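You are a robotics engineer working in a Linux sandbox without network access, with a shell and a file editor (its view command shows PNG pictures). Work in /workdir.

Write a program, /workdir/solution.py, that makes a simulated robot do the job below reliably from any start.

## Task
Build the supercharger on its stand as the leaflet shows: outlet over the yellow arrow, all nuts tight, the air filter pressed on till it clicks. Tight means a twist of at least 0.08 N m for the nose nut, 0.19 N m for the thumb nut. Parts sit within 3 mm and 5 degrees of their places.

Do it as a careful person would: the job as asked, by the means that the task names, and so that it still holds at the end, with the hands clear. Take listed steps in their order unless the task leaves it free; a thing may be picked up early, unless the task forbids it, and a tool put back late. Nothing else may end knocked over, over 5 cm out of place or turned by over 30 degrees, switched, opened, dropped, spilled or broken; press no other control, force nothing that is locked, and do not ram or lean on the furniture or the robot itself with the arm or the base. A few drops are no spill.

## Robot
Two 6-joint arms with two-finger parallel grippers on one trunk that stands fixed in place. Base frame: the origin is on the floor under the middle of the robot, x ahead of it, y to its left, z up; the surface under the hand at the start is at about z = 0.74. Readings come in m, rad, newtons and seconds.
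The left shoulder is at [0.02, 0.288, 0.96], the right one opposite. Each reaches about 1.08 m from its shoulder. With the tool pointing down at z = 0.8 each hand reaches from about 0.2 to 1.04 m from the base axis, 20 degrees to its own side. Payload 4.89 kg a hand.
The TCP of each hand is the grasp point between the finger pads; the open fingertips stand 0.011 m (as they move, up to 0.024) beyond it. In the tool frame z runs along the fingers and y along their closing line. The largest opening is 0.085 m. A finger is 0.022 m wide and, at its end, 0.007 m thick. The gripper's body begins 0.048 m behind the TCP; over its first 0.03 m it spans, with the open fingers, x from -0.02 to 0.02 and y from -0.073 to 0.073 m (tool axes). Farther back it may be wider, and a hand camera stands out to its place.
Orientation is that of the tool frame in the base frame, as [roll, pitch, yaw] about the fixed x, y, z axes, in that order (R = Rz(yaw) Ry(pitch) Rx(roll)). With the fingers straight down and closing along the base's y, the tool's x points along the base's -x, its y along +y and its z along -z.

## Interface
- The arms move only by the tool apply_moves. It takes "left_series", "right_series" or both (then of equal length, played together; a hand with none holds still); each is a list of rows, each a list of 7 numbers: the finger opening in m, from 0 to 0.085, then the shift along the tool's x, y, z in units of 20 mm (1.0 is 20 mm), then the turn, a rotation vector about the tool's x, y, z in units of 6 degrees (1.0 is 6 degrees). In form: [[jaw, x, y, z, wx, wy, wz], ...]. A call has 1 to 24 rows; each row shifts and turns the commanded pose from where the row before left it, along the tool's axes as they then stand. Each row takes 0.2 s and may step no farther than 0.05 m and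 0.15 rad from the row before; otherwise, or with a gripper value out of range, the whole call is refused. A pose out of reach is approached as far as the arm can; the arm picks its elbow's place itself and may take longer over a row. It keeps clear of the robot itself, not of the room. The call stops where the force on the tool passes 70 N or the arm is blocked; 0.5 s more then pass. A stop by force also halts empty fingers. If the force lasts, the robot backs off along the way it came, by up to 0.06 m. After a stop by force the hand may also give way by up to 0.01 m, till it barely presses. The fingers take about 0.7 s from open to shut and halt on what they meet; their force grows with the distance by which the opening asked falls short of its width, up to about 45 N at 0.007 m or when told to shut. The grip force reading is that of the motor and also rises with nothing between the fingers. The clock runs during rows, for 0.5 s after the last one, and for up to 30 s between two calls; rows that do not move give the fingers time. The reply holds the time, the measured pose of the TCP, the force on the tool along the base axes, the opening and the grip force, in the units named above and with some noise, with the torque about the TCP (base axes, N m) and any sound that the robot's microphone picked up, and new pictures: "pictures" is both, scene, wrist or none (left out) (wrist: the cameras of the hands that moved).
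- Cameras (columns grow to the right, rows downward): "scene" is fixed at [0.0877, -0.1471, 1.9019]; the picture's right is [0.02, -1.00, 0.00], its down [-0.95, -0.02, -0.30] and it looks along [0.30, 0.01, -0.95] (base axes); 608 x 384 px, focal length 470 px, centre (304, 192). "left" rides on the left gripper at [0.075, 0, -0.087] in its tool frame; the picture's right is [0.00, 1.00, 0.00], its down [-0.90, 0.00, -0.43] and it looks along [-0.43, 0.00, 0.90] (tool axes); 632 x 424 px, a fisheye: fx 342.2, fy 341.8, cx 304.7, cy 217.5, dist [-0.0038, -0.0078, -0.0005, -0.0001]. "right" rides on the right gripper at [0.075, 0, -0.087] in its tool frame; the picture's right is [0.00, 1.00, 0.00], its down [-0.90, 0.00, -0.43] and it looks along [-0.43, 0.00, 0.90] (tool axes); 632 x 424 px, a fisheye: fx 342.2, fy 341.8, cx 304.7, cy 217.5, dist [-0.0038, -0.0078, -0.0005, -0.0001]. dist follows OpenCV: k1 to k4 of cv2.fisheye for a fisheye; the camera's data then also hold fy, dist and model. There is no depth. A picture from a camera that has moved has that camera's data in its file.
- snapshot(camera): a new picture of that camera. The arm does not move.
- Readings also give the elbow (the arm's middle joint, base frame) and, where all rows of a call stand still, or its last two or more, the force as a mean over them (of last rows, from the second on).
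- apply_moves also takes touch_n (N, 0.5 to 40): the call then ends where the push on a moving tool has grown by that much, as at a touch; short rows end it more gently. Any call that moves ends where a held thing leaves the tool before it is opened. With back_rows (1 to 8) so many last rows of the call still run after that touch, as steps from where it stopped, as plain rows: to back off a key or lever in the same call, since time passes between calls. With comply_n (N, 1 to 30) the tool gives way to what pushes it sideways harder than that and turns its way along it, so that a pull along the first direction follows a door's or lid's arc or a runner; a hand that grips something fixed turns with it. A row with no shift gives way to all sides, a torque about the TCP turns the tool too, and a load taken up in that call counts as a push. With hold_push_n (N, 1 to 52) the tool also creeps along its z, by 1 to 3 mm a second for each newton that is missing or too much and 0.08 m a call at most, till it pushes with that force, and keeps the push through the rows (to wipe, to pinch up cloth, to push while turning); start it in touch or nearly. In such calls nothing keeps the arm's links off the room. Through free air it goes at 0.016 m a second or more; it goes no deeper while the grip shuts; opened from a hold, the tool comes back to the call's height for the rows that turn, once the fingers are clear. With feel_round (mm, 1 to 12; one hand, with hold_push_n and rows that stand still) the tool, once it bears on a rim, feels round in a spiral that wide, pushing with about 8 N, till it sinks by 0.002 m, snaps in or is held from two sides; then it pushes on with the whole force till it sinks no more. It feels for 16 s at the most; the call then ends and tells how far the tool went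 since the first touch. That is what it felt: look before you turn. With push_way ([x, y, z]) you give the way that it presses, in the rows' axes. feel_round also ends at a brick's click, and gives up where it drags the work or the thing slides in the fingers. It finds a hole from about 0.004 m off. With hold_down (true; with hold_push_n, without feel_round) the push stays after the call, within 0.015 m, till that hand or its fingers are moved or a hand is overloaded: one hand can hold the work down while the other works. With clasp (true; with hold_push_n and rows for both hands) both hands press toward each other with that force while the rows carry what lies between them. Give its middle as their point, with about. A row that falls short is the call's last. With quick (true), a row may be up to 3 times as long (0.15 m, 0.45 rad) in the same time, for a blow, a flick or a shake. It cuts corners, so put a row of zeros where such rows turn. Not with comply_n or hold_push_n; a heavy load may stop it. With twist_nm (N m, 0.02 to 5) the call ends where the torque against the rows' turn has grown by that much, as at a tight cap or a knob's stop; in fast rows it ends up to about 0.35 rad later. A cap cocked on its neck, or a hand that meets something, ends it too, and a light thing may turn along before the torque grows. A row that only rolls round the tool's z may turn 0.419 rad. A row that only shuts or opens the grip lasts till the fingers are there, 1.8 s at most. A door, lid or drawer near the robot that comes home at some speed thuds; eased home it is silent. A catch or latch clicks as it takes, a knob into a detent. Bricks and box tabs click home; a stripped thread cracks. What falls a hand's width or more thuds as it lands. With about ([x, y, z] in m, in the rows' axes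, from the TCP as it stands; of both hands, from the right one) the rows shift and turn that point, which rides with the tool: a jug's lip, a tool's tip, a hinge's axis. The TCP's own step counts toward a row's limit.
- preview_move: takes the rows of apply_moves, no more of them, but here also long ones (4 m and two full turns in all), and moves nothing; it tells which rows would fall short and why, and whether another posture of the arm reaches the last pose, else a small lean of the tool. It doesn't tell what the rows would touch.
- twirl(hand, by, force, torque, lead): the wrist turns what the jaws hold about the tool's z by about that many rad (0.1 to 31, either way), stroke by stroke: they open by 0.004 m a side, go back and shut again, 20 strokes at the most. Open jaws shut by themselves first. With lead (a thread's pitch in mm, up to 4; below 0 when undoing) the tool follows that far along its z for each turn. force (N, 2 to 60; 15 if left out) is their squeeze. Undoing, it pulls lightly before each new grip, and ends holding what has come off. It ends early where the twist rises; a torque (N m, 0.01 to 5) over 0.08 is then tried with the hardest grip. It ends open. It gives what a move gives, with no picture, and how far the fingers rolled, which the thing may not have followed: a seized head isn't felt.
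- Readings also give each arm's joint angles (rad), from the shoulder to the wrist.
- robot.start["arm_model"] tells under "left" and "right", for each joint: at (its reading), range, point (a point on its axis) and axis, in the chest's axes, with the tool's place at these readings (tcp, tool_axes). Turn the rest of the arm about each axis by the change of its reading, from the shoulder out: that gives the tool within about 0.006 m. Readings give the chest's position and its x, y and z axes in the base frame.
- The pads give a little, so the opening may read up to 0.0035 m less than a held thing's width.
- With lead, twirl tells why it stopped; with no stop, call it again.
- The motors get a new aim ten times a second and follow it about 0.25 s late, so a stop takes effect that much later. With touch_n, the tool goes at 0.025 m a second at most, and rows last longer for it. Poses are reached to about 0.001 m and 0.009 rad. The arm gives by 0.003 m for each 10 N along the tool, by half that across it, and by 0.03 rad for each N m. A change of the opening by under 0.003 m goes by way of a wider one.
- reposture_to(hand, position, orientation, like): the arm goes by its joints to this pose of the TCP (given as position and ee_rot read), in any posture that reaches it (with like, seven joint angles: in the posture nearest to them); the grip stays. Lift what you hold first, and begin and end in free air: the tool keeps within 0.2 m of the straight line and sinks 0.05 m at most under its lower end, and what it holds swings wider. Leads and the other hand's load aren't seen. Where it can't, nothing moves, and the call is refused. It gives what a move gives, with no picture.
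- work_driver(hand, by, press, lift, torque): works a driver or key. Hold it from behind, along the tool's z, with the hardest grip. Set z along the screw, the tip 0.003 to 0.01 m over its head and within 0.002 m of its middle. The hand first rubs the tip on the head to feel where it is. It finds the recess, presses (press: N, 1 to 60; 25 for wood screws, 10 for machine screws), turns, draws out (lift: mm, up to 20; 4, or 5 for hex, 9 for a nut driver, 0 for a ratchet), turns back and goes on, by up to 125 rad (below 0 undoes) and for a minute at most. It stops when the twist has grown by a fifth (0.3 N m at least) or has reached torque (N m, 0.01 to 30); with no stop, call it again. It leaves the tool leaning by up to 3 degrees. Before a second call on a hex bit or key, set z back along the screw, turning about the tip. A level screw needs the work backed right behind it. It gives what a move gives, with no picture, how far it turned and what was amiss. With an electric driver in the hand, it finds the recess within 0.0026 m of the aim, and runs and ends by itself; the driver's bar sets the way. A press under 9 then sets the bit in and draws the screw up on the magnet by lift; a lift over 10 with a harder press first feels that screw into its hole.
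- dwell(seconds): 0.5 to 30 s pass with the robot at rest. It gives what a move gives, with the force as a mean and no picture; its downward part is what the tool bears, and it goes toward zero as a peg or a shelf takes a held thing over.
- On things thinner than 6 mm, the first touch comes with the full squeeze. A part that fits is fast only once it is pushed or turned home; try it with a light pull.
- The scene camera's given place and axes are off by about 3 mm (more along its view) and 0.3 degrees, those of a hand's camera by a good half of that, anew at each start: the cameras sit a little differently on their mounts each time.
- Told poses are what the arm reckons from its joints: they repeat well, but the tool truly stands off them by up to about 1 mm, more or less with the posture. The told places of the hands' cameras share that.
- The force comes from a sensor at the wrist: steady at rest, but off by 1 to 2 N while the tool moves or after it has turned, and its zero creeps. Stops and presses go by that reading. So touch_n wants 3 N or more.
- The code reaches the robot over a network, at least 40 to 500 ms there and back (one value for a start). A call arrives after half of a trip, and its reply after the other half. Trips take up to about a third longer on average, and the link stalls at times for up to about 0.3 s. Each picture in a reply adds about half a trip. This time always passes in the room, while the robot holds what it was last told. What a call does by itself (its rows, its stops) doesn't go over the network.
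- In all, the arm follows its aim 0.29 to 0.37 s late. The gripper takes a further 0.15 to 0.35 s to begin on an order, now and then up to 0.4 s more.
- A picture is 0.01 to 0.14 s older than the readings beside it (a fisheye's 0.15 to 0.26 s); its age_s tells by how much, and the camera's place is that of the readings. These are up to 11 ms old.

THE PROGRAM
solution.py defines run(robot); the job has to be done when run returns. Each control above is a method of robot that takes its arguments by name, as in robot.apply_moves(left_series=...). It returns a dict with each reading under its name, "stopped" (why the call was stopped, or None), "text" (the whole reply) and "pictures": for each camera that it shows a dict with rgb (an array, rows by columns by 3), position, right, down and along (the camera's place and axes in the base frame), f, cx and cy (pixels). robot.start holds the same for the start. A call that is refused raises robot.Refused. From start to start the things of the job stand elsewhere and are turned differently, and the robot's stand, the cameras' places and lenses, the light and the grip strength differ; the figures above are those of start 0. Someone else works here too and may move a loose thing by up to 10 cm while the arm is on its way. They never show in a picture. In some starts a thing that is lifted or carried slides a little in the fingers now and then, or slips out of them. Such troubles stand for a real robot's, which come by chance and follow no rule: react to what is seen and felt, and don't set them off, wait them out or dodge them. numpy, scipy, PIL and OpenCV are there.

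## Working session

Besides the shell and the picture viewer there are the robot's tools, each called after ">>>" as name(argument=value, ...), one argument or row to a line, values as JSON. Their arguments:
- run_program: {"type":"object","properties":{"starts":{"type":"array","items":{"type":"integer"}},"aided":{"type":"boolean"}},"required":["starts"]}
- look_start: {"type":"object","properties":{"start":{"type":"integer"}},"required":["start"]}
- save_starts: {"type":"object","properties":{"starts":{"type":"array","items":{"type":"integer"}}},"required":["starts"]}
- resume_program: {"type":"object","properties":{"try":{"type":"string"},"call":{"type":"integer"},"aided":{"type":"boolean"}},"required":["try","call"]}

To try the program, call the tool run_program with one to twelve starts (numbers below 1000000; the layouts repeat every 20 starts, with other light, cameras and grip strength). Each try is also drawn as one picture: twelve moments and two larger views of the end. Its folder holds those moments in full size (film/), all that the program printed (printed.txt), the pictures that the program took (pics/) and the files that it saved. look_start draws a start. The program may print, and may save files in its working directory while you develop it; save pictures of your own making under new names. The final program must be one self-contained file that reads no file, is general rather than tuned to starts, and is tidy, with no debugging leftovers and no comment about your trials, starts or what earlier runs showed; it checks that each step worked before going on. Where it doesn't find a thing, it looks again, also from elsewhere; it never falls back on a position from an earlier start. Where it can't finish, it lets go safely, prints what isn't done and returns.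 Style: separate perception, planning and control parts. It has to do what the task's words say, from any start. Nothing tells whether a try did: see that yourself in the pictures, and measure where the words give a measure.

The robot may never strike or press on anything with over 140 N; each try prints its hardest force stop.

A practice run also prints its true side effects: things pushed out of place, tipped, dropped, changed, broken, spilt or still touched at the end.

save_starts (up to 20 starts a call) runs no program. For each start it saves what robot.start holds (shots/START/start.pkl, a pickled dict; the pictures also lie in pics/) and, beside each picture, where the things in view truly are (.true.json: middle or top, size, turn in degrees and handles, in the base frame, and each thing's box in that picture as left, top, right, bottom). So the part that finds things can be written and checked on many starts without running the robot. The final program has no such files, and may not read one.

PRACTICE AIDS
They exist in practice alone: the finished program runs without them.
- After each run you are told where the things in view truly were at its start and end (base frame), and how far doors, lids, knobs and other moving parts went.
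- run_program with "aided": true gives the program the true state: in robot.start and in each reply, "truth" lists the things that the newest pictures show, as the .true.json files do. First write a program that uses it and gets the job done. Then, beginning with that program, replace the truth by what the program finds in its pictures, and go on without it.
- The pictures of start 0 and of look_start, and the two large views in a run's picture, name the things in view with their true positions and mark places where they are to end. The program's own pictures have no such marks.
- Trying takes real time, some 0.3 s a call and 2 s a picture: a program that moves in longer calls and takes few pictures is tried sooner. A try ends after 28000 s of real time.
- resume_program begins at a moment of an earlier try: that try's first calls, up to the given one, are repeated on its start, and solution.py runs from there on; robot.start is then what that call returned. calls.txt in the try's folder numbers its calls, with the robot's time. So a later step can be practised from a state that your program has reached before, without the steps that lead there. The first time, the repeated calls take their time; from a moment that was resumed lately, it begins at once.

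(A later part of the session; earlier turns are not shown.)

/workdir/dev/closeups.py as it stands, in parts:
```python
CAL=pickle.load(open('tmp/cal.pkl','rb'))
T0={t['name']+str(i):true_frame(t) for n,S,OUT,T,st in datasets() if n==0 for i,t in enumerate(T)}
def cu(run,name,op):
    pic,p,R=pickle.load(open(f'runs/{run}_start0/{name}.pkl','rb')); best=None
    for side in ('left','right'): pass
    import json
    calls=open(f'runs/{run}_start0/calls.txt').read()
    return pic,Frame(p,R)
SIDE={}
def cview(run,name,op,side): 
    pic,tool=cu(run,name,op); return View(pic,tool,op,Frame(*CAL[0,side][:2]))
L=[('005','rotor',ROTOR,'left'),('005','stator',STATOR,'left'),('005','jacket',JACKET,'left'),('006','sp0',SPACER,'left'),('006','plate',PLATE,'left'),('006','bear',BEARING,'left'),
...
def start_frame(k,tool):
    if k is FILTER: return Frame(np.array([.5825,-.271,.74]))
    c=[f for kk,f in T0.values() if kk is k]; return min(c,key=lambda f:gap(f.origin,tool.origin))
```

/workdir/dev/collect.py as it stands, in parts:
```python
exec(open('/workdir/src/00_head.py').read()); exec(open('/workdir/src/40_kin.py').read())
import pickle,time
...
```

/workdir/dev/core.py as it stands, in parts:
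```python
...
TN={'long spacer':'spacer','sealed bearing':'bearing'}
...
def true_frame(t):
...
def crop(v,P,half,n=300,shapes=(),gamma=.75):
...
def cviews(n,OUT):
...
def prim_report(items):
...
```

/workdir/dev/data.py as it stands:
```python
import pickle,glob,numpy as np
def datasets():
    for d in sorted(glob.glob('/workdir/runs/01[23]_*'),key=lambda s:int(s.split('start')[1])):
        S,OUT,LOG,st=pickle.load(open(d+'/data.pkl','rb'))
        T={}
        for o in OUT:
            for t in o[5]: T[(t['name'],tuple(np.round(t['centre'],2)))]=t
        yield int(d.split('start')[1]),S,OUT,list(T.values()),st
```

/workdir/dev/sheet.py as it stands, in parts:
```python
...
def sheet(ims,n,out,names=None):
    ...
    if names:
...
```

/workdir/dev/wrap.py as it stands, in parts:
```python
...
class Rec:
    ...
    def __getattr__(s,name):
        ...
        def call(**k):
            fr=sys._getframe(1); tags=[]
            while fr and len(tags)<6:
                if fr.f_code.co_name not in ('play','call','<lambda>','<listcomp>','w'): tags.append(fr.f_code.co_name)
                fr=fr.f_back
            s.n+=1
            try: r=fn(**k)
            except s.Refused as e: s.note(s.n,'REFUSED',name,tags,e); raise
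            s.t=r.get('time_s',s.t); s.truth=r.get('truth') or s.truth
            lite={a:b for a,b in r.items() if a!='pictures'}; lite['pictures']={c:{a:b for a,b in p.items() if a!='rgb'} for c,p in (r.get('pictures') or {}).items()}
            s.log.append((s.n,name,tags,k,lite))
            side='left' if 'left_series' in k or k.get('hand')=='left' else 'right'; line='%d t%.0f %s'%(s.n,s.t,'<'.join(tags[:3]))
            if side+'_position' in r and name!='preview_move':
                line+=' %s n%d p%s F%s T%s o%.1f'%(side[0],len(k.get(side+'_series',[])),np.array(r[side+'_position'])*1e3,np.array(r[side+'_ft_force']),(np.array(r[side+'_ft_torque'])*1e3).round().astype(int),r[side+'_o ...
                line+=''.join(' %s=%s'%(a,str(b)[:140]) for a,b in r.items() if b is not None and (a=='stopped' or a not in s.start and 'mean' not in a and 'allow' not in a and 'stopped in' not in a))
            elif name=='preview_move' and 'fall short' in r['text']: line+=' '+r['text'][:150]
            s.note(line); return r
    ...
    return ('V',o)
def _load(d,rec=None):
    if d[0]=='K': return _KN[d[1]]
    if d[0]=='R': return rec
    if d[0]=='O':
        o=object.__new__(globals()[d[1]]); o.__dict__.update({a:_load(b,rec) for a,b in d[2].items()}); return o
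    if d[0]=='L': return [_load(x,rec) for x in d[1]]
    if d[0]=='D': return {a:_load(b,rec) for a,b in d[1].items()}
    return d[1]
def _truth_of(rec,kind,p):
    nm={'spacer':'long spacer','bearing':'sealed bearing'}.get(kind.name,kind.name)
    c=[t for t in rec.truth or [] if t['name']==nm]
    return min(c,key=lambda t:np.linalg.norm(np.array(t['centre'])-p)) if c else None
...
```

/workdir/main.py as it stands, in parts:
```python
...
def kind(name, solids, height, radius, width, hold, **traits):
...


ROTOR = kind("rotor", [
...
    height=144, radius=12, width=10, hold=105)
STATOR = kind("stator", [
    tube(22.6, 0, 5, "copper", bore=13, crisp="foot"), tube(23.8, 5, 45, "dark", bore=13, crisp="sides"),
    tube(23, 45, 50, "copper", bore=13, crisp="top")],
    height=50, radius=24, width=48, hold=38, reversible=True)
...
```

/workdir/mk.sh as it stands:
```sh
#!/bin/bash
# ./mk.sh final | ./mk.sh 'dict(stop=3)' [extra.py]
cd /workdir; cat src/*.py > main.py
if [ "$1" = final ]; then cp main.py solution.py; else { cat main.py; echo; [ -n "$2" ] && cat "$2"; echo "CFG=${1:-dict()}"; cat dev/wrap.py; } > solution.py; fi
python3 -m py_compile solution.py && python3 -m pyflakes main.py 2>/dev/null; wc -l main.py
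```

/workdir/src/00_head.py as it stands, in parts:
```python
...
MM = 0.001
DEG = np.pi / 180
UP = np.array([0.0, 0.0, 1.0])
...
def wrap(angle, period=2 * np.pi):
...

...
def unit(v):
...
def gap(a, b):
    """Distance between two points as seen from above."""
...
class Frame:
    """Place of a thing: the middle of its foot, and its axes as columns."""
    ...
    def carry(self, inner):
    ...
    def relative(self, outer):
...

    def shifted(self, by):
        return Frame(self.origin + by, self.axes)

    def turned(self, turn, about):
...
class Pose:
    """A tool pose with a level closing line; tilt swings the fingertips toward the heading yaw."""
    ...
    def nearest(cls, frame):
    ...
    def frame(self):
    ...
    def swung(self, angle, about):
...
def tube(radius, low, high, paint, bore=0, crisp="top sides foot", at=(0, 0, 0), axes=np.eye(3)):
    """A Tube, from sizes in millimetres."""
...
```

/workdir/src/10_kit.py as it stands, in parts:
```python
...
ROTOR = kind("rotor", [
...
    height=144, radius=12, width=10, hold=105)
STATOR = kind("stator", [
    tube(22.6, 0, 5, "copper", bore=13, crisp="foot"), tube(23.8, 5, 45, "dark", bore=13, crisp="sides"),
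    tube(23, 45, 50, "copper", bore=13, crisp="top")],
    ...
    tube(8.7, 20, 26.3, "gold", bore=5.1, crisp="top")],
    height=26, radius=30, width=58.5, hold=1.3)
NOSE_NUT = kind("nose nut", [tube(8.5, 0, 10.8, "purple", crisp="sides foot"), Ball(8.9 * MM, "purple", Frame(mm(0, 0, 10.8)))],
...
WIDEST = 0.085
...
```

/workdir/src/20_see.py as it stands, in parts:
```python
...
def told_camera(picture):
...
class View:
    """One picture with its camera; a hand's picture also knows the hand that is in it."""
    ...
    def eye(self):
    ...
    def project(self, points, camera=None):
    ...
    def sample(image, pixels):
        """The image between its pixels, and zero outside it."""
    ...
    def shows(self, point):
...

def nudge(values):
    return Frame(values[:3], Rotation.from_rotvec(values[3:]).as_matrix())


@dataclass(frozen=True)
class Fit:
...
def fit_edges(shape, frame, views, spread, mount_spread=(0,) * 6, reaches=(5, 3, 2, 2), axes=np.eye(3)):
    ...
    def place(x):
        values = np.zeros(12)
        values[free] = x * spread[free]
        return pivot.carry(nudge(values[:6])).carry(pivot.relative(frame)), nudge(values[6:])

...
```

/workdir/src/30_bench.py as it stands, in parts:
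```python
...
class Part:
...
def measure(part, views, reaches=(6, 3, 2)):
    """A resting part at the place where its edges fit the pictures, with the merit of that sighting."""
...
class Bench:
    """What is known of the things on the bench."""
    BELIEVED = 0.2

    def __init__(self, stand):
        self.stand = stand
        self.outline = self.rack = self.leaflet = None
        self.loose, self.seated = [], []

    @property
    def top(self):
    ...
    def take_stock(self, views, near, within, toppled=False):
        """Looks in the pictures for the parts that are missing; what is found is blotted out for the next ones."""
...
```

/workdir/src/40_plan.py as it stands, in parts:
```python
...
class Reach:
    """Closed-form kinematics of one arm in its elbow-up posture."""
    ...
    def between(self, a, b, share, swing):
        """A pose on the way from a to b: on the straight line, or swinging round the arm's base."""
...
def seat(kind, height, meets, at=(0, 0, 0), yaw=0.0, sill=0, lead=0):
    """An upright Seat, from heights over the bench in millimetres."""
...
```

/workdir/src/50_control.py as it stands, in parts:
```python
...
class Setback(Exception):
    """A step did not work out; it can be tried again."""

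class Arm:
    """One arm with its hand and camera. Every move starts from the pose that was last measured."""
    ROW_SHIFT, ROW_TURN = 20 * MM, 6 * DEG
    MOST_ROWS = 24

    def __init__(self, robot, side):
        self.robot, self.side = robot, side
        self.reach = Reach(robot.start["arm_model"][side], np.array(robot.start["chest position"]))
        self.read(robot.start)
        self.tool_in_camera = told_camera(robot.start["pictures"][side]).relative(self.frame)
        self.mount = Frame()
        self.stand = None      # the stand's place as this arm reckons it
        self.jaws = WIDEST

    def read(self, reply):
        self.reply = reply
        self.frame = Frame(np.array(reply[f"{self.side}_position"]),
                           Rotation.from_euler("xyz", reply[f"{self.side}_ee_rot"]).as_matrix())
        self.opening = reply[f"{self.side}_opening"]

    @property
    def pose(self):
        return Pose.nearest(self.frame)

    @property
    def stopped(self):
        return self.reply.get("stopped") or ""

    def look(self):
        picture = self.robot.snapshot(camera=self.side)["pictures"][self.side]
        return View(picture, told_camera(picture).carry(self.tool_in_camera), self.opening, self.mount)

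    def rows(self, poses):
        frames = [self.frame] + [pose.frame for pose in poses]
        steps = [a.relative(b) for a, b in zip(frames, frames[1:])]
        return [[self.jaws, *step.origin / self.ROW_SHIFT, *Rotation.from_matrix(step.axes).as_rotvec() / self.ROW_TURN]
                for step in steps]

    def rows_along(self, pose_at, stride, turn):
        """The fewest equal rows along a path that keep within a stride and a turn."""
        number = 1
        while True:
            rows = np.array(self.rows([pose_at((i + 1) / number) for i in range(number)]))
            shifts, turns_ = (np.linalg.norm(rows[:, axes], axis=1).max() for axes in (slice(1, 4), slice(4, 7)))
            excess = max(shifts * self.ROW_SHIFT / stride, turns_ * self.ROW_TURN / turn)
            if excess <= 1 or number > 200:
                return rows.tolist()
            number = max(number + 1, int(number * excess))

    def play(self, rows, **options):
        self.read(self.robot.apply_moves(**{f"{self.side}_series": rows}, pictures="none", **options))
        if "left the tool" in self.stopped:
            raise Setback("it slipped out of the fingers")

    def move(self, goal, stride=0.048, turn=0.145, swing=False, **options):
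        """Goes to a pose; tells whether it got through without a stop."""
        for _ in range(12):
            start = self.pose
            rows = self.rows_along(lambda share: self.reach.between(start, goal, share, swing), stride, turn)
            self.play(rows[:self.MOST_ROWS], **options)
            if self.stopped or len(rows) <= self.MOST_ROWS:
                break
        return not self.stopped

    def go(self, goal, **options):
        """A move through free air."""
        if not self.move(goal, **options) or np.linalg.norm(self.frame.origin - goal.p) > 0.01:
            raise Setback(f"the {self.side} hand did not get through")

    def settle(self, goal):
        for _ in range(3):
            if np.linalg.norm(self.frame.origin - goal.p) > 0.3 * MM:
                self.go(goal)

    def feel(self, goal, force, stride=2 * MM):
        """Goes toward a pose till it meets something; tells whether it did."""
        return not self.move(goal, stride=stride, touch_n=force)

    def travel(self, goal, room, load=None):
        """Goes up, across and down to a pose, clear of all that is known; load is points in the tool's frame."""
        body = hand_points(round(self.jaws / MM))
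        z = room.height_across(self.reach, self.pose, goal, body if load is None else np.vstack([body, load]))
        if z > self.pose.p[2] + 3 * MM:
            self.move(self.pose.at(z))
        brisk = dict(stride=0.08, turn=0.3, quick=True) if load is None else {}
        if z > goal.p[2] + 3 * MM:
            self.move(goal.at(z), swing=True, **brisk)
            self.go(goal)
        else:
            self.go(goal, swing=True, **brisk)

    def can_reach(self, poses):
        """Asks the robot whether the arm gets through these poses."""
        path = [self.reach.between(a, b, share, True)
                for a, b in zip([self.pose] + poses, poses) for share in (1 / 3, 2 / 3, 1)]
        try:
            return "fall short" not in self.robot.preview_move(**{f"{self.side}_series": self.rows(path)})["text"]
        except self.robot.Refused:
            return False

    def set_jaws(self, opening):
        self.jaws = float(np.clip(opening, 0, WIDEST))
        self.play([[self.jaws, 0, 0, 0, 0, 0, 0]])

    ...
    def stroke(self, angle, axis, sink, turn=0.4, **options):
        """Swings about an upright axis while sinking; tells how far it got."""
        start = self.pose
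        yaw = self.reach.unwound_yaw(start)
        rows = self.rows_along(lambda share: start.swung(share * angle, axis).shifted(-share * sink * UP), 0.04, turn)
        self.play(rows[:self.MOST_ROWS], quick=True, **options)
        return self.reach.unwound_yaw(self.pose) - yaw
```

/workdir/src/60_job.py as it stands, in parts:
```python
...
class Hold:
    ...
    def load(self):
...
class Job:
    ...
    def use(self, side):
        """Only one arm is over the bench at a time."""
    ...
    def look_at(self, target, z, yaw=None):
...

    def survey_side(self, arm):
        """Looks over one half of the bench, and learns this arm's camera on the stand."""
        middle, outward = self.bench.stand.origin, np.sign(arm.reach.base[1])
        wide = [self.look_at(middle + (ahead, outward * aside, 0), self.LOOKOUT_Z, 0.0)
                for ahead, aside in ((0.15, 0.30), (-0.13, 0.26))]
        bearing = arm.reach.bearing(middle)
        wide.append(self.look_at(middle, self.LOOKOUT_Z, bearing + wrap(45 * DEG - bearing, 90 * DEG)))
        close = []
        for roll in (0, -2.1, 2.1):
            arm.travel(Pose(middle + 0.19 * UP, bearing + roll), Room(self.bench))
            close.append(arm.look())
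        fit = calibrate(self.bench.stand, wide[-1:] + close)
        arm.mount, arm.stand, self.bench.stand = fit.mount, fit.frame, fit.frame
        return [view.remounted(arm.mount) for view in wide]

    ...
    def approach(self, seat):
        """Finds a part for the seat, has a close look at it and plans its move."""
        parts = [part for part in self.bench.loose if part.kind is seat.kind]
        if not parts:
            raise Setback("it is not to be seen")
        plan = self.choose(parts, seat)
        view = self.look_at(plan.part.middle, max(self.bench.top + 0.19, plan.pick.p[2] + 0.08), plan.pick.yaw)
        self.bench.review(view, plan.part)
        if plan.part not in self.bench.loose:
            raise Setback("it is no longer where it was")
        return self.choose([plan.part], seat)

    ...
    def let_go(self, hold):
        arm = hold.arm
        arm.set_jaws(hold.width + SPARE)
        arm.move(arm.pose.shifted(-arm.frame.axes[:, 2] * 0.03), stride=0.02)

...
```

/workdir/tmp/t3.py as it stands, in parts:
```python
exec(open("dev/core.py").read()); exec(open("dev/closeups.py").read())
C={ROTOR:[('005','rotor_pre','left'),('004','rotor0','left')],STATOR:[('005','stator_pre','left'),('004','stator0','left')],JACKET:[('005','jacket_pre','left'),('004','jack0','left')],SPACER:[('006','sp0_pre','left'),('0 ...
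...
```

```bash
cd /workdir && cat >> dev/core.py <<'EOF'
_w=open('/workdir/dev/wrap.py').read(); _KN=KN; exec(_w[_w.index('def _load'):_w.index('def _truth_of')])
class Run:
    def __init__(s,d):
        s.d=glob.glob(f'/workdir/runs/{d}*')[0]; s.log,looks=pickle.load(open(s.d+'/log.pkl','rb'))
        s.looks={l[0]:l for l in looks if l[1]!='grip'}; s.grips={l[0]:(KN[l[2]],_load(l[3]),_load(l[4])) for l in looks if l[1]=='grip'}; s.calls={l[0]:l for l in s.log}
        s.files={}
        import json
        for f in glob.glob(s.d+'/pics/*.json'):
            if 'true' not in f: s.files[tuple(np.round(json.load(open(f))['position'],4))+(f.split('_')[-1][:-5],)]=s.files.get(tuple(np.round(json.load(open(f))['position'],4))+(f.split('_')[-1][:-5],),[])+[f[:-4]+'png']
        pngs=sorted(f for f in glob.glob(s.d+'/pics/*.png') if '/000_' not in f and 'scene' not in f); s.png=dict(zip(sorted(s.looks),pngs[-len(s.looks):] if len(pngs)>len(s.looks) else pngs))
    def view(s,n):
        _,side,tags,tool,op,mount,stand,bench=s.looks[n]
        pic=dict(s.calls[n][4]['pictures'][side],rgb=cv2.imread(s.png[n])[:,:,::-1].copy())
        return View(pic,_load(tool),op,_load(mount))
    def bench(s,n): return _load(s.looks[n][7])
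    def stand(s,n): return _load(s.looks[n][6])
    def tags(s,n): return s.looks[n][2]
    def truth(s,n,kind,near):
        c=[true_frame(t) for t in s.calls[n][4].get('truth',[]) if TN.get(t['name'],t['name'])==kind.name]
        return min((f for k,f in c),key=lambda f:np.linalg.norm(f.origin-near),default=None)
EOF
cat > tmp/v.py <<'EOF'
exec(open("dev/core.py").read())
r=Run('015'); ims=[]
for n,k in ((43,ROTOR),(50,ROTOR),(55,ROTOR),(69,STATOR),(79,STATOR),(39,ROTOR)):
    v=r.view(n); f=r.truth(n,k,v.tool.origin); ims.append(crop(v,Part(k,f).middle+[0,0,.015*(k is ROTOR)],.04,400,[(k.shape,f)]))
sheet(ims,3,'tmp/a.png')
EOF
rm -f tmp/a.png; python3 tmp/v.py
```

```text
(no output)
```

View /workdir/tmp/a.png

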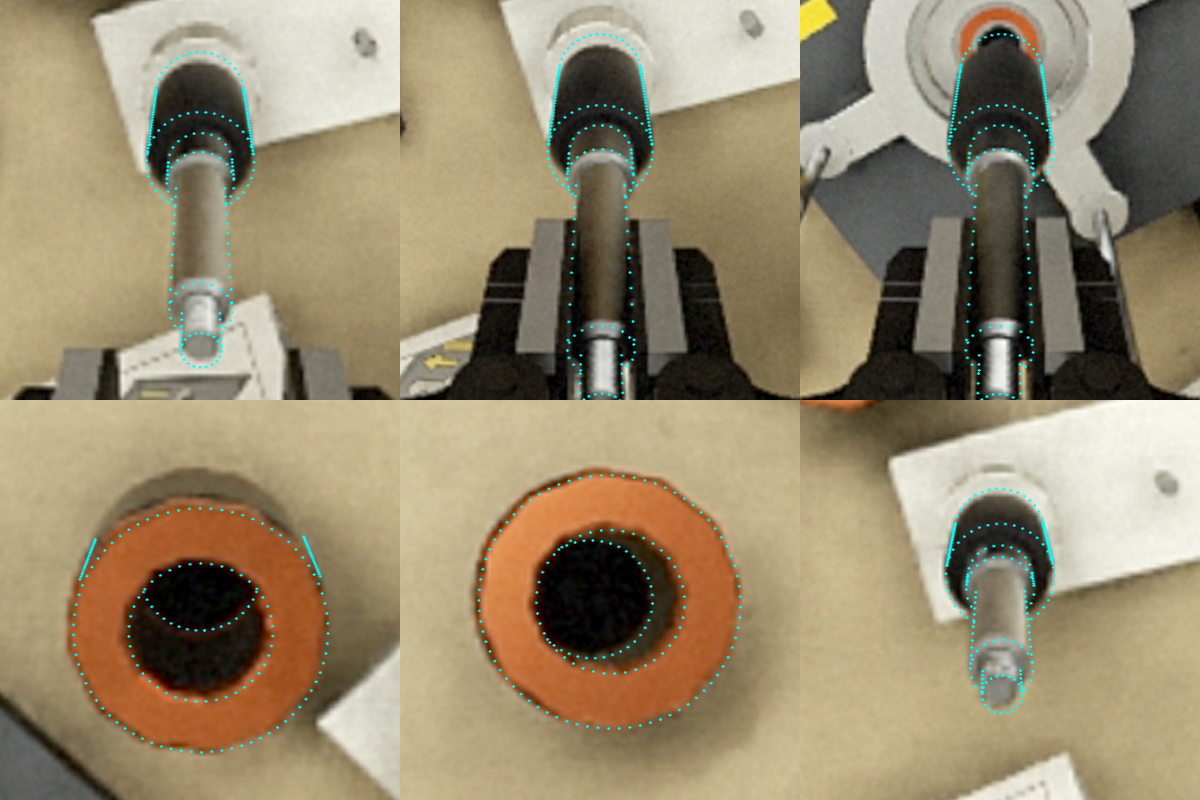

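```bash
cd /workdir && cat > tmp/v.py <<'EOF'
exec(open("dev/core.py").read()); exec(open("dev/closeups.py").read())
def side_view(v,f,r=.016,z0=-.004,z1=.15,res=.00016):
    d=unit((v.eye-f.origin)*[1,1,0]); s=np.cross(UP,d)
    zz=np.arange(z0,z1,res); ss=np.arange(-r,r,res)
    P=f.origin+zz[None,:,None]*UP+ss[:,None,None]*s
    im=v.sample(v.picture['rgb'],v.project(P))[:,:,::-1]; im=((im/255.)**.6*255).astype(np.uint8).copy()
    for z in range(0,150,10): x=int((z*1e-3-z0)/res); cv2.line(im,(x,0),(x,14),(0,0,255),1); cv2.putText(im,str(z),(x+2,12),0,.35,(0,0,255))
    el=np.degrees(np.arctan2(gap(v.eye,f.origin),v.eye[2]-f.origin[2]-.05)); cv2.putText(im,'%.0f'%el,(5,190),0,.5,(0,255,255)); return im
ims=[side_view(cview('004','rotor0',.085,'left'),Frame(np.array([.625,.065,.75])))]
c=[]
for n,S,OUT,T,st in datasets():
    f=Frame(S+[.085,.165,.01])
    for v in cviews(n,OUT):
        if all(v.shows(f.origin+z*UP) for z in (0,.07,.14)): c.append((-gap(v.eye,f.origin)/np.linalg.norm(v.eye-f.origin-.05*UP)**2,len(c),v,f))
ims+=[side_view(v,f) for _,_,v,f in sorted(c)[:3]]
sheet(ims,1,'tmp/a.png')
EOF
rm -f tmp/a.png; python3 tmp/v.py
```

```text
(no output)
```

View /workdir/tmp/a.png

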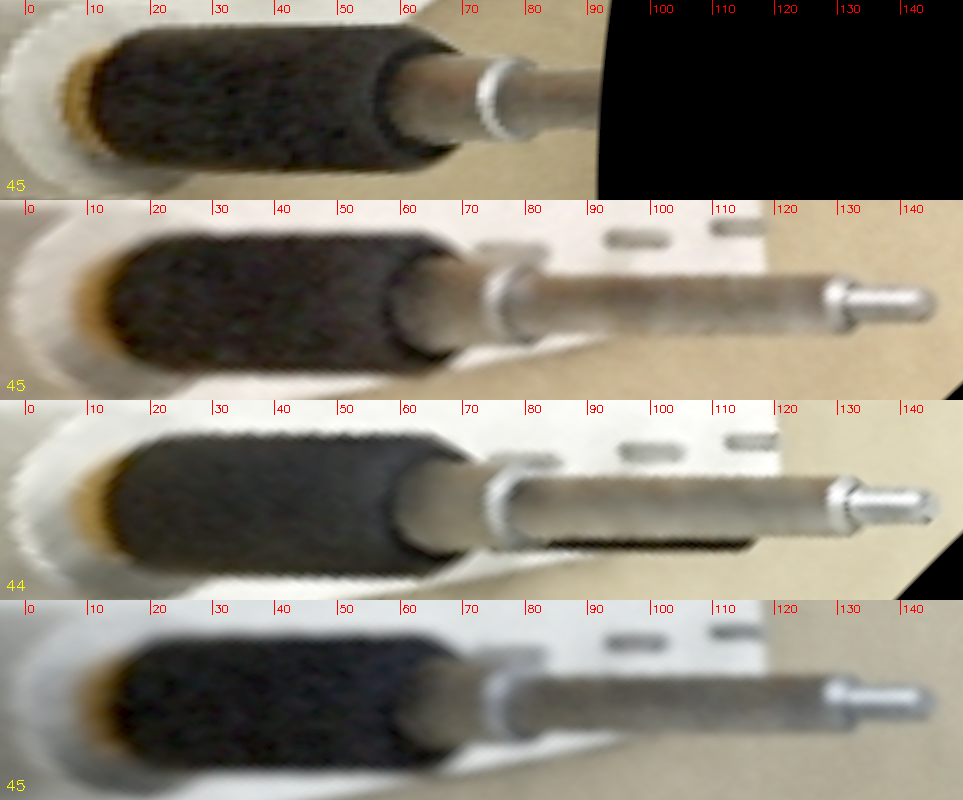

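```bash
cd /workdir && python3 - <<'EOF'
s=open('src/10_kit.py').read()
s=s.replace('''    tube(11.8, 14, 66, "dark"), tube(7, 66, 78, "steel"), tube(5, 0, 132, "steel"), tube(3, 132, 144, "steel")],''',
'''    tube(11.5, 24, 61, "dark", crisp="sides foot"), tube(9.5, 61, 65, "dark", crisp=""),
    tube(7, 65, 79.3, "steel"), tube(4.9, 0, 132, "steel", crisp="top sides"), tube(2.8, 132, 144, "steel")],''')
s=s.replace('''tube(23.8, 5, 45, "dark", bore=13, crisp="sides"),''','''tube(23.8, 5, 45, "dark", crisp="sides"),''')
open('src/10_kit.py','w').write(s)
s=open('src/30_bench.py').read()
s=s.replace("BELIEVED = 0.2","BELIEVED = 0.16")
open('src/30_bench.py','w').write(s)
EOF
cat > tmp/v.py <<'EOF'
exec(open("dev/core.py").read()); exec(open("dev/closeups.py").read())
r=Run('015'); items=[]
for n in (39,43,50):
    v=r.view(n); f=Frame(np.array([.625,.065,.75])); p=measure(Part(ROTOR,f),[v]); print((p.frame.origin-f.origin)*1e3,p.merit); items.append((ROTOR.shape,p.frame,v))
for run,nm in (('005','rotor_pre'),('004','rotor0')):
    v=cview(run,nm,.03,'left'); p=measure(Part(ROTOR,f),[v]); print((p.frame.origin-f.origin)*1e3,p.merit); items.append((ROTOR.shape,p.frame,v))
prim_report(items)
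for n in (69,79): v=r.view(n); f=r.truth(n,STATOR,v.tool.origin); p=measure(Part(STATOR,f),[v]); print((p.frame.origin-f.origin)*1e3,p.merit)
last={};E=[];prev={}
for n,name,tags,k,rep in r.log:
    if name!='apply_moves': continue
    side='left' if 'left_series' in k else 'right'; F=Frame(np.array(rep[side+'_position']),Rotation.from_euler('xyz',rep[side+'_ee_rot']).as_matrix())
    if side in last and not rep['stopped']:
        c=last[side]
        for row in k[side+'_series']: c=c.carry(Frame(np.array(row[1:4])*.02,Rotation.from_rotvec(np.array(row[4:])*6*DEG).as_matrix()))
        e=np.r_[F.origin-c.origin,Rotation.from_matrix(F.axes@c.axes.T).as_rotvec()]*1e3
        if side in prev: E.append((prev[side],e,np.linalg.norm(c.origin-last[side].origin)))
        prev[side]=e
    last[side]=F
A=np.array([e[0] for e in E]);B=np.array([e[1] for e in E]);D=np.array([e[2] for e in E])
print('std',B.std(0),'mean',B.mean(0),'corr',np.array([np.corrcoef(A[:,i],B[:,i])[0,1] for i in range(6)]))
print('short',B[D<.004].std(0),'long',B[D>.004].std(0)); print(B[D<.004])
EOF
python3 tmp/v.py
```

```text
[-0.74 -0.22  0.  ] 0.45128280962876777
[-0.8   0.14  0.  ] 0.5342194933151886
[-0.3   0.33  0.  ] 0.5730681334203835
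[-0.55 -0.14  0.  ] 0.5271669460883547
[-0.33 -0.05  0.  ] 0.7054392696070999
   r11.5 z24.0 rim n 95 found 1.00 dr,dz [-0.22 -0.07] mad 0.20
   r11.5 z42.5 side n 180 found 1.00 dr,dz [0.18 0.01] mad 0.19
   r7.0 z65.0 rim n 61 found 0.97 dr,dz [0.09 0.61] mad 0.19
   r7.0 z79.3 rim n 83 found 0.96 dr,dz [ 0.03 -0.29] mad 0.34
   r7.0 z72.2 side n 70 found 1.00 dr,dz [-0.02 -0.  ] mad 0.23
   r4.9 z132.0 rim n 53 found 1.00 dr,dz [ 0.07 -0.83] mad 0.29
   r4.9 z66.0 side n 88 found 0.98 dr,dz [0.01 0.  ] mad 0.42
   r2.8 z144.0 rim n 73 found 0.99 dr,dz [ 0.  -0.2] mad 0.36
   r2.8 z138.0 side n 36 found 0.92 dr,dz [ 0.04 -0.  ] mad 0.41
[-1.07  0.01  0.  ] 0.3611412992758771
[-1.1  -0.21  0.  ] 0.5771941314927674
std [0.36 0.56 0.5  3.55 3.24 2.73] mean [ 0.09  0.04 -0.06  0.08  0.16  0.07] corr [-0.04 -0.26 -0.15 -0.34 -0.42 -0.61]
short [0.14 0.38 0.34 3.66 2.55 3.1 ] long [0.43 0.61 0.54 3.44 3.47 2.39]
[[ 0.4  -0.2  -0.6   3.85 -1.24 -8.22]
 [ 0.1  -0.3  -0.6  -1.87 -4.9   0.97]
 [ 0.12  0.81 -0.2   3.3   1.42 -1.76]
 [ 0.12 -0.09 -0.3  -7.13 -0.85  0.43]
 [-0.25  0.6  -0.36 -2.15  5.77 -5.01]
 [-0.05 -0.3   0.74 -1.35 -2.75  4.98]
 [-0.05 -0.3  -0.46 -1.45 -3.75 -6.02]
 [ 0.05  0.2  -0.16  7.76 -4.19 -5.01]
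 [-0.1  -0.2   0.   -1.93  0.53 -0.  ]
 [ 0.06  0.3  -0.15 -1.5   0.6   0.57]
 [ 0.06  0.3  -0.05 -2.51 -1.13  0.57]
 [ 0.2   1.   -0.2  -0.71  2.74  0.  ]
 [-0.1   0.2   0.   -8.61 -1.3  -0.02]
 [ 0.1   0.1  -0.9   0.    0.    0.  ]
 [ 0.2   0.   -0.2   1.41  1.42 -0.  ]
 [ 0.   -0.1  -0.2   0.    0.    0.  ]
 [ 0.1   0.    0.    0.    0.    0.  ]]
```

```bash
cd /workdir && cat > tmp/v.py <<'EOF'
exec(open("dev/core.py").read())
r=Run('015'); c=None
for n,name,tags,k,rep in r.log:
    if name!='apply_moves' or 'left_series' not in k: continue
    side='left'; F=Frame(np.array(rep[side+'_position']),Rotation.from_euler('xyz',rep[side+'_ee_rot']).as_matrix())
    if c is None or rep['stopped']: c=F; continue
    for row in k[side+'_series']: c=c.carry(Frame(np.array(row[1:4])*.02,Rotation.from_rotvec(np.array(row[4:])*6*DEG).as_matrix()))
    if 36<n<66: print(n,(F.origin-c.origin)*1e3,Rotation.from_matrix(F.axes@c.axes.T).as_rotvec()*1e3, (F.axes[:,2]*1e3)[:2])
print(r.calls[60][4]['text'])
EOF
python3 tmp/v.py | cut -c1-900
```

```text
37 [ 0.23  0.5  -0.33] [-4.73 -1.44 -2.23] [ 0.84 -7.13]
38 [0.36 0.34 0.42] [-0.49  0.53 -0.25] [-1.97  4.25]
41 [-0.33  0.36  0.33] [-4.47 -0.48  2.73] [ 1.01 -3.99]
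42 [0.09 0.16 0.07] [ 0.93 -1.94  5.71] [1.44 5.4 ]
44 [-0.16  0.78 -0.29] [-1.21  3.83  0.7 ] [-5.77 -2.14]
45 [-0.21  0.48  0.45] [-2.57  1.09  5.67] [ 2.75 -1.34]
46 [-0.26  0.17 -0.01] [-4.02 -2.65 -0.35] [ 3.75 -1.46]
47 [-0.07  0.16 -0.27] [-6.2   3.1   3.66] [-5.75 -2.19]
48 [-0.02  0.36 -0.43] [ 1.57 -1.09 -1.35] [4.21 7.75]
49 [-0.12  0.16 -0.43] [-0.36 -0.56 -1.36] [3.68 5.83]
51 [-0.44  0.37 -0.43] [-2.43 -2.07 -1.37] [ 3.43 -2.6 ]
52 [-0.13  0.38 -0.44] [-3.96 -1.65 -1.37] [ 3.43 -2.6 ]
53 [ 0.12 -0.25  0.26] [-4.39  0.77  0.57] [-0.8  -1.38]
54 [-0.13 -0.31  0.16] [-5.83  1.46  0.51] [ 0.92 -2.39]
56 [ 0.22 -0.25 -0.38] [0.03 2.37 1.08] [-1.13  5.99]
57 [ 0.29  0.05 -0.53] [-1.47  2.96  1.66] [-0.81 -1.37]
58 [ 0.35  0.35 -0.58] [-3.98  1.84  2.22] [ 0.92 -2.39]
59 [ 0.28  0.08 -0.82] [-5.48  2.43  2.79] [-0.81 -1.37]
61 [ 0.2  1.  -0.2] [-0.71  2.74  0.  ] [-0.77  4.62]
62 [-0.04  1.16 -0.1 ] [ 1.37 -0.81  0.01] [0.96 3.6 ]
63 [-0.37  1.22 -0.11] [-4.26 -3.3   0.01] [ 1.63 -5.12]
64 [-0.26  1.08  0.12] [-0.05  4.67  0.6 ] [-7.97  4.2 ]
time_s: 106.5
left_position: [0.5415, -0.1016, 0.8782]
left_ee_rot: [3.136, -0.001, 2.611]
left_ft_force: [-0.3, -0.8, -1.6]
left_ft_torque: [-0.01, -0.07, 0.01]
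left_opening: 0.0099
left_finger_force: 44.7
left_joint angles: [0.637, 0.632, 0.0, 1.424, 2.053, 1.574, 0.106]
left_elbow: [0.258, 0.2649, 1.303]
right_position: [0.4014, -0.5003, 1.1201]
right_ee_rot: [3.136, -0.004, -3.137]
right_ft_force: [-0.4, 0.1, 0.3]
right_ft_torque: [-0.01, -0.06, 0.01]
right_opening: 0.0853
right_finger_force: 0.1
right_joint angles: [-0.625, -0.401, 0.0, 1.943, 1.536, 1.569, -0.63]
right_elbow: [-0.0709, -0.317, 1.3509]
left joints allow a turn about the tool's z of: [3.142, -2.967]
chest position: [0.0001, -0.0001, 0.9599]
chest axes: [[1.0, 0.0, -0.0001], [0.0, 1.0, 0.0], [0.0001, 0.0, 1.0]]
stopped in row 2 (left hand): the force on the tool changed by as much as was asked; the commanded pose now lies on the row's line, as far along as the tool got
```

```bash
cd /workdir && python3 - <<'EOF'
import pickle,glob,numpy as np
np.set_printoptions(precision=1,suppress=True,linewidth=200)
for d in sorted(glob.glob('runs/013_*'))[:4]:
    S,OUT,LOG,st=pickle.load(open(d+'/data.pkl','rb'))
    for side in ('right','left'):
        L=[l for l in LOG if l[0]==side and l[1]]
        print(d[-7:],side,'pos',np.array([np.linalg.norm(l[5]) for l in L])*1e3,'rot',np.array([np.linalg.norm(l[6]) for l in L])*1e3)
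EOF
```

```text
_start0 right pos [0.4 0.7 0.5 0.9 0.8 0.3 1.  0.5 1. ] rot [2.6 4.  4.2 1.3 3.2 4.3 4.5 4.5 4.4]
_start0 left pos [0.6 1.4 0.5 0.4 0.4 0.3 0.6 1.4 0.8] rot [2.6 3.6 4.  3.6 3.7 4.1 3.1 3.7 4.6]
start14 right pos [0.4 0.2 0.5 0.6 0.3 0.1 0.4 0.8 0.5] rot [2.6 4.2 4.9 4.1 3.8 3.5 6.2 4.8 2.1]
start14 left pos [0.3 0.5 1.  0.8 0.7 0.5 0.9 0.9 1.4] rot [2.3 2.2 3.6 5.6 3.6 4.7 4.1 5.2 4.4]
start15 right pos [0.4 0.6 0.7 1.2 0.3 0.3 1.  0.6 1.2] rot [1.6 4.  5.8 4.3 3.7 5.2 3.6 6.2 4.2]
start15 left pos [0.8 0.6 0.8 0.5 1.1 0.9 1.3 0.6 1.6] rot [2.3 3.7 5.1 3.3 2.5 4.3 5.3 9.2 4.4]
start18 right pos [0.6 0.7 0.6 1.  0.8 1.  2.2 2.5 1.7] rot [2.6 2.6 4.1 4.4 5.4 2.2 3.8 1.8 3.6]
start18 left pos [0.2 0.2 0.3 0.5 0.6 0.7 0.8 1.2 0.7] rot [2.1 1.7 2.4 1.6 2.4 3.3 4.6 5.3 3. ]
```

```bash
cd /workdir && python3 - <<'EOF'
s=open('src/00_head.py').read()
s=s.replace('''    def shifted(self, by):
        return Frame(self.origin + by, self.axes)
''','''    def step_to(self, other):
        """Shift and rotation vector from this frame to the other, along this one's axes."""
        step = self.relative(other)
        return np.r_[step.origin, Rotation.from_matrix(step.axes).as_rotvec()]

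    def stepped(self, step):
        return self.carry(Frame(step[:3], Rotation.from_rotvec(step[3:]).as_matrix()))

    def shifted(self, by):
        return Frame(self.origin + by, self.axes)
''')
open('src/00_head.py','w').write(s)
s=open('src/20_see.py').read()
s=s.replace('''def nudge(values):
    return Frame(values[:3], Rotation.from_rotvec(values[3:]).as_matrix())


''','')
s=s.replace("pivot.carry(nudge(values[:6])).carry(pivot.relative(frame)), nudge(values[6:])","pivot.stepped(values[:6]).carry(pivot.relative(frame)), Frame().stepped(values[6:])")
open('src/20_see.py','w').write(s)
s=open('src/10_kit.py').read()
s=s.replace("width=58.5, hold=1.3","width=58.5, hold=0.9")
open('src/10_kit.py','w').write(s)

s=open('src/50_control.py').read()
a=s.index('class Arm:'); b=s.index('    def feel(')
s=s[:a]+'''class Arm:
    """One arm with its hand and camera."""
    ROW_UNITS = np.repeat([20 * MM, 6 * DEG], 3)
    MOST_ROWS = 24

    def __init__(self, robot, side):
        self.robot, self.side = robot, side
        self.reach = Reach(robot.start["arm_model"][side], np.array(robot.start["chest position"]))
        self.read(robot.start)
        self.aim = self.frame      # the commanded pose, from which the next rows count
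        self.tool_in_camera = told_camera(robot.start["pictures"][side]).relative(self.frame)
        self.mount = Frame()
        self.stand = None          # the stand's place as this arm reckons it
        self.jaws = WIDEST

    def read(self, reply):
        self.reply = reply
        self.frame = Frame(np.array(reply[f"{self.side}_position"]),
                           Rotation.from_euler("xyz", reply[f"{self.side}_ee_rot"]).as_matrix())
        self.opening = reply[f"{self.side}_opening"]

    @property
    def pose(self):
        return Pose.nearest(self.aim)

    @property
    def stopped(self):
        return self.reply.get("stopped") or ""

    def look(self):
        picture = self.robot.snapshot(camera=self.side)["pictures"][self.side]
        return View(picture, told_camera(picture).carry(self.tool_in_camera), self.opening, self.mount)

    def steps(self, poses):
        frames = [self.aim] + [pose.frame for pose in poses]
        return np.array([a.step_to(b) for a, b in zip(frames, frames[1:])])

    def steps_along(self, pose_at, stride, turn):
        """The fewest equal steps along a path that keep within a stride and a turn."""
        number = 1
        while True:
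            steps = self.steps([pose_at((i + 1) / number) for i in range(number)])
            excess = (np.linalg.norm(steps.reshape(-1, 2, 3), axis=2) / [stride, turn]).max()
            if excess <= 1 or number > 200:
                return steps
            number = max(number + 1, int(number * excess))

    def series(self, steps):
        return {f"{self.side}_series": [[self.jaws, *(step / self.ROW_UNITS).tolist()] for step in steps]}

    def follow_aim(self, steps):
        """Works out where a call has left the commanded pose: at its end, or as far along as the tool got."""
        scale, passed = np.repeat([1, 0.05], 3), []
        for step in steps:
            share = (self.aim.step_to(self.frame) * scale) @ (step * scale) / ((step * scale) @ (step * scale) + 1e-12)
            passed.append(self.aim.stepped(step * np.clip(share, 0, 1)))
            self.aim = self.aim.stepped(step)
        if self.stopped:
            self.aim = min(passed, key=lambda aim: np.linalg.norm(aim.step_to(self.frame) * scale))
        if np.linalg.norm(self.aim.step_to(self.frame) * scale) > 5 * MM:
            self.aim = self.frame

    def play(self, steps, **options):
        self.read(self.robot.apply_moves(**self.series(steps), pictures="none", **options))
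        self.follow_aim(steps)
        if "left the tool" in self.stopped:
            raise Setback("it slipped out of the fingers")

    def move(self, goal, stride=0.048, turn=0.145, swing=False, **options):
        """Goes to a pose; tells whether it got through without a stop."""
        for _ in range(12):
            start = self.pose
            steps = self.steps_along(lambda share: self.reach.between(start, goal, share, swing), stride, turn)
            self.play(steps[:self.MOST_ROWS], **options)
            if self.stopped or len(steps) <= self.MOST_ROWS:
                break
        return not self.stopped

    def go(self, goal, **options):
        """A move through free air, where the measured pose helps to keep track of the commanded one."""
        for _ in range(2):
            if not self.move(goal, **options):
                break
            self.aim = self.aim.stepped(self.aim.step_to(self.frame) * np.repeat([0.5, 0.2], 3))
            if np.linalg.norm(self.frame.origin - goal.p) < 5 * MM:
                return
        raise Setback(f"the {self.side} hand did not get through")

    def settle(self, goal):
        for _ in range(2):
            if np.linalg.norm(self.frame.origin - goal.p) > 0.5 * MM:
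                self.go(goal)

'''+s[b:]
s=s.replace('''self.robot.preview_move(**{f"{self.side}_series": self.rows(path)})''','''self.robot.preview_move(**self.series(self.steps(path)))''')
s=s.replace("self.play([[self.jaws, 0, 0, 0, 0, 0, 0]])","self.play(np.zeros((1, 6)))")
s=s.replace('''        rows = self.rows_along(lambda share: start.swung(share * angle, axis).shifted(-share * sink * UP), 0.04, turn)
        self.play(rows[:self.MOST_ROWS], quick=True, **options)''','''        steps = self.steps_along(lambda share: start.swung(share * angle, axis).shifted(-share * sink * UP), 0.04, turn)
        self.play(steps[:self.MOST_ROWS], quick=True, **options)''')
open('src/50_control.py','w').write(s)
s=open('src/60_job.py').read()
s=s.replace("-arm.frame.axes[:, 2]","-arm.aim.axes[:, 2]")
s=s.replace('''        parts = [part for part in self.bench.loose if part.kind is seat.kind]
        if not parts:
            raise Setback("it is not to be seen")
''','''        if not any(part.kind is seat.kind for part in self.bench.loose):
            self.look_again()
        parts = [part for part in self.bench.loose if part.kind is seat.kind]
        if not parts:
            raise Setback("it is not to be seen")
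''')
s=s.replace('''        middle, outward = self.bench.stand.origin, np.sign(arm.reach.base[1])
        wide = [self.look_at(middle + (ahead, outward * aside, 0), self.LOOKOUT_Z, 0.0)
                for ahead, aside in ((0.15, 0.30), (-0.13, 0.26))]
''','''        middle, wide = self.bench.stand.origin, self.look_over_half()
''')
s=s.replace('''    def survey_side(self, arm):''','''    def look_over_half(self):
        outward = np.sign(self.arm.reach.base[1])
        return [self.look_at(self.bench.stand.origin + (ahead, outward * aside, 0), self.LOOKOUT_Z, 0.0)
                for ahead, aside in ((0.15, 0.30), (-0.13, 0.26))]

    def look_again(self):
        views = []
        for side in sorted(self.arms, key=lambda side: side != self.arm.side):
            self.use(side)
            views += self.look_over_half()
        self.bench.take_stock(views, self.bench.stand.origin, 0.6, toppled=True)

    def survey_side(self, arm):''')
open('src/60_job.py','w').write(s)
EOF
./mk.sh 'dict(stop=13)'
```

```text
1517 main.py
```

>>> run_program(
  starts=[0],
  aided=true,
)

```text
start 0: the program ran to its end; ended at 600 s after 405 calls; force stops 0; side effects: none; picture: runs/016_start0/film.png
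truly, at the start (base frame, m): rotor middle [0.625, 0.065, 0.822], turned -90.0 degrees; stator middle [0.559, 0.045, 0.765], turned -83.0 degrees; cooling jacket middle [0.378, 0.038, 0.769], turned -128.0 degrees; long spacer middle [0.345, 0.116, 0.767], turned -9.0 degrees; long spacer middle [0.644, -0.063, 0.767], turned 67.0 degrees; long spacer middle [0.713, 0.185, 0.767], turned 77.0 degrees; long spacer middle [0.652, -0.169, 0.767], turned -32.0 degrees; back plate middle [0.506, 0.22, 0.749], turned -40.0 degrees; sealed bearing middle [0.318, 0.185, 0.746], turned -165.0 degrees; seal ring middle [0.477, -0.266, 0.748], turned 110.0 degrees; shaft collar middle [0.407, -0.04, 0.745], turned 133.0 degrees; compressor wheel middle [0.351, -0.184, 0.753], turned 76.0 degrees; volute middle [0.617, -0.467, 0.775], turned 86.0 degrees; outlet coupler middle [0.39, -0.26, 0.763], turned 90.0 degrees; nose nut middle [0.362, -0.349, 0.75], turned 134.0 degrees; thumb nut middle [0.421, -0.346, 0.748], turned -38.0 degrees
truly, at the end (base frame, m): rotor middle [0.54, -0.1, 0.814], turned -89.0 degrees; long spacer middle [0.54, -0.029, 0.793], turned -7.0 degrees; long spacer middle [0.54, -0.171, 0.793], turned 67.0 degrees; long spacer middle [0.414, -0.116, 0.767], turned -67.0 degrees; back plate middle [0.54, -0.1, 0.83], turned -90.0 degrees; sealed bearing middle [0.54, -0.1, 0.833], turned 180.0 degrees; seal ring middle [0.54, -0.1, 0.837], turned 155.0 degrees; shaft collar middle [0.54, -0.1, 0.844], turned 119.0 degrees; compressor wheel middle [0.54, -0.1, 0.862], turned 121.0 degrees; volute middle [0.617, -0.467, 0.775], turned 86.0 degrees; outlet coupler middle [0.39, -0.26, 0.763], turned 90.0 degrees; nose nut middle [0.54, -0.1,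 0.891], turned 98.0 degrees; thumb nut middle [0.421, -0.346, 0.748], turned -38.0 degrees; thumb nut middle [0.472, -0.55, 0.748], turned -30.0 degrees; thumb nut middle [0.384, -0.409, 0.748], turned 58.0 degrees; thumb nut middle [0.324, -0.445, 0.748], turned 49.0 degrees
rotor: short 6.5 end 0.0
stator: short 21.5 end 21.1
cooling jacket: the fingers did not get hold of it
cooling jacket: it is no longer where it was
cooling jacket: short 10.5 end 10.5
spacer: short 65.3 end 10.2
spacer: short 6.8 end 5.0
spacer: short 112.0 end 3.0
spacer: short 6.4 end 7.0
back plate: short 0.4 end 0.0
bearing: short 8.5 end 8.2
seal ring: short -0.1 end 0.0
shaft collar: short 3.2 end 3.1
compressor wheel: short -0.1 end 0.0
nose nut: short 6.6 end 0.0
```

```bash
cd /workdir && grep -E "^==|seen_grip|plan|stopped|False" runs/016_start0/trace.txt | sed 's/stopped=stopped in row/STOP/; s/(left hand): the force on the tool changed by as much as was asked.*//; s/(right hand): the force on the tool changed by as much as was asked.*//' | cut -c1-170 | uniq
```

```text
== done 0 call 35 t56 real 66 rot100 rin85 nut80 cou67 pla48 vol40 whe41 jac56 fil35 sta37 nut87 nut82 nut78 nut78 bea54 col38 spa59 spa58 spa56 spa37
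   plan rotor left yaw -15 tilt 0 > yaw -30 tilt 0
   seen_grip rotor at [ -1.2  -0.2 127.4] d [ 0.1 -0.  -2.5] rot -1.0 sup 0.93
   seen_grip rotor at [ -1.3  -0.  127.7] d [-0.1  0.2  0.3] rot 0.1 sup 0.91
56 t107 move<feel<slide_on l n2 p[539.  -99.  878.4] F[-0.4  0.4 -3.2] T[ -60 -100    0] o9.9 STOP 2 
== done 1 call 61 t114 real 102 rotor truth-seat [ 0.4  0.  -0. ] tilt 0
   plan stator left yaw -45 tilt 0 > yaw -45 tilt 0
   seen_grip stator at [ 0.2  0.4 59.1] d [ 0.   0.  -0.8] rot -0.6 sup 0.73
   seen_grip stator at [ 0.   0.2 59.6] d [-0.1 -0.2  0.5] rot 0.1 sup 0.83
== done 2 call 88 t154 real 134 stator truth-seat [ 0.4  0.  -0. ] tilt 0
   plan cooling jacket left yaw -30 tilt 0 > yaw -45 tilt 0
   check cooling jacket False 0.48 [-25.9 -75.3   0. ]
   plan cooling jacket left yaw -30 tilt 0 > yaw -45 tilt 0
   seen_grip cooling jacket at [-0.5  0.2 67.6] d [-0.4  0.   0.2] rot -0.5 sup 0.90
   seen_grip cooling jacket at [-0.6  0.1 67.6] d [-0.  -0.1 -0. ] rot 0.0 sup 0.95
== done 3 call 135 t215 real 182 cooling jacket truth-seat [ 0.4  0.  -0. ] tilt 0
   plan spacer left yaw -15 tilt 0 > yaw -30 tilt 0
   seen_grip spacer at [-1.9 -0.1 68.5] d [-1.3 -0.   3.2] rot 2.1 sup 0.80
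   seen_grip spacer at [-0.8 -0.1 66. ] d [ 1.1  0.1 -2.4] rot -1.8 sup 0.88
156 t246 move<feel<slide_on l n18 p[ 612.2 -101.2  894.1] F[-4.3  1.  -1.3] T[ 10  80 -10] o14.0 STOP 10 
== done 4 call 161 t252 real 213 spacer truth-seat [ 0.4  0.1 -0.5] tilt 0
   plan spacer left yaw -30 tilt 0 > yaw -30 tilt 0
   seen_grip spacer at [-1.4  0.4 68.6] d [-1.1  0.   2.7] rot 1.4 sup 0.81
   seen_grip spacer at [-2.2  0.2 70.7] d [-0.8 -0.2  2.2] rot 1.1 sup 0.75
== done 5 call 188 t295 real 251 spacer truth-seat [ 0.2  0.  -0.5] tilt 0
   plan spacer right yaw 60 tilt 0 > yaw 30 tilt 0
   seen_grip spacer at [-0.5 -0.2 66.7] d [-0.8 -0.1  1.2] rot -0.9 sup 0.79
   seen_grip spacer at [-2.4 -0.4 71.5] d [-1.9 -0.2  4.9] rot 3.7 sup 0.75
209 t327 move<feel<slide_on r n11 p[ 462.9 -102.5  948. ] F[0.1 0.  1.2] T[  0 -60 -10] o14.0 STOP 9 
== done 6 call 214 t333 real 296 spacer truth-seat [-54.6 -16.1 -26.5] tilt 180
   plan spacer right yaw 0 tilt -8 > yaw -0 tilt -8
   seen_grip spacer at [-9.8 -0.4 69.6] d [-2.  -0.2  4.1] rot 1.6 sup 0.80
   seen_grip spacer at [-9.8  0.  69.5] d [ 0.   0.4 -0.1] rot -0.2 sup 0.75
== done 7 call 241 t372 real 332 spacer truth-seat [ 0.5  0.  -0.5] tilt 0
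   plan back plate left yaw 5 tilt 0 > yaw -45 tilt 0
   plan back plate left yaw 4 tilt 0 > yaw -45 tilt 0
   seen_grip back plate at [ 0.   0.1 32.5] d [-0.1  0.   0.3] rot 0.1 sup 0.83
   seen_grip back plate at [ 0.1  0.1 32.3] d [ 0.1  0.  -0.2] rot -0.2 sup 0.79
== done 8 call 271 t416 real 367 back plate truth-seat [ 0.4  0.  -0. ] tilt 0
   plan bearing left yaw -15 tilt 0 > yaw -30 tilt 0
   seen_grip bearing at [ 0.1  0.1 30.2] d [-0.6 -0.   0.7] rot -0.6 sup 0.92
   seen_grip bearing at [-0.   0.1 30.2] d [-0.2  0.   0. ] rot -1.1 sup 0.92
== done 9 call 297 t451 real 395 bearing truth-seat [ 0.4  0.  -0. ] tilt 0
   plan seal ring right yaw 0 tilt 0 > yaw 45 tilt 0
   seen_grip seal ring at [-0.   0.1 24.1] d [-0.1  0.  -0.1] rot -0.8 sup 0.74
   seen_grip seal ring at [-0.3  0.2 24.5] d [-0.3  0.   0.4] rot -0.1 sup 0.69
== done 10 call 328 t495 real 431 seal ring truth-seat [ 0.4  0.  -0. ] tilt 0
   plan shaft collar right yaw 15 tilt 0 > yaw 15 tilt 0
   seen_grip shaft collar at [-0.5  0.3 27.2] d [-0.1 -0.1 -0.3] rot -3.3 sup 0.87
   seen_grip shaft collar at [-1.6  0.2 28.7] d [-1.1 -0.1  1.5] rot -0.8 sup 0.96
== done 11 call 353 t527 real 465 shaft collar truth-seat [ 0.4  0.  -0. ] tilt 0
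   plan compressor wheel right yaw -15 tilt 0 > yaw 30 tilt 0
   seen_grip compressor wheel at [ 0.3  0.3 19.5] d [ 1.   0.  -0.7] rot 0.8 sup 0.79
   seen_grip compressor wheel at [-0.3  0.3 20.2] d [-0.5 -0.   0.6] rot 0.2 sup 0.77
== done 12 call 380 t566 real 497 compressor wheel truth-seat [ 0.4  0.  -0. ] tilt 0
   plan nose nut right yaw -15 tilt 0 > yaw 15 tilt 0
   seen_grip nose nut at [ 0.2  0.3 26.9] d [ 0.4  0.  -0.6] rot -0.1 sup 0.80
   seen_grip nose nut at [ 0.1  0.3 27.1] d [-0.  -0.   0.2] rot 0.4 sup 0.80
399 t591 move<feel<slide_on r n10 p[539.7 -99.9 909.1] F[ 0.1 -0.5  1.1] T[ 40  10 -10] o18.1 STOP 8 
401 t595 stroke<screw<install r n7 p[539.8 -99.6 908.9] F[-2.2 -0.6  3.7] T[ 140 -220  110] o18.1 STOP 4 (right hand): the torque grew by the amount asked; the commanded 
== done 13 call 405 t600 real 527 nose nut truth-seat [0.4 0.  6. ] tilt 0
```

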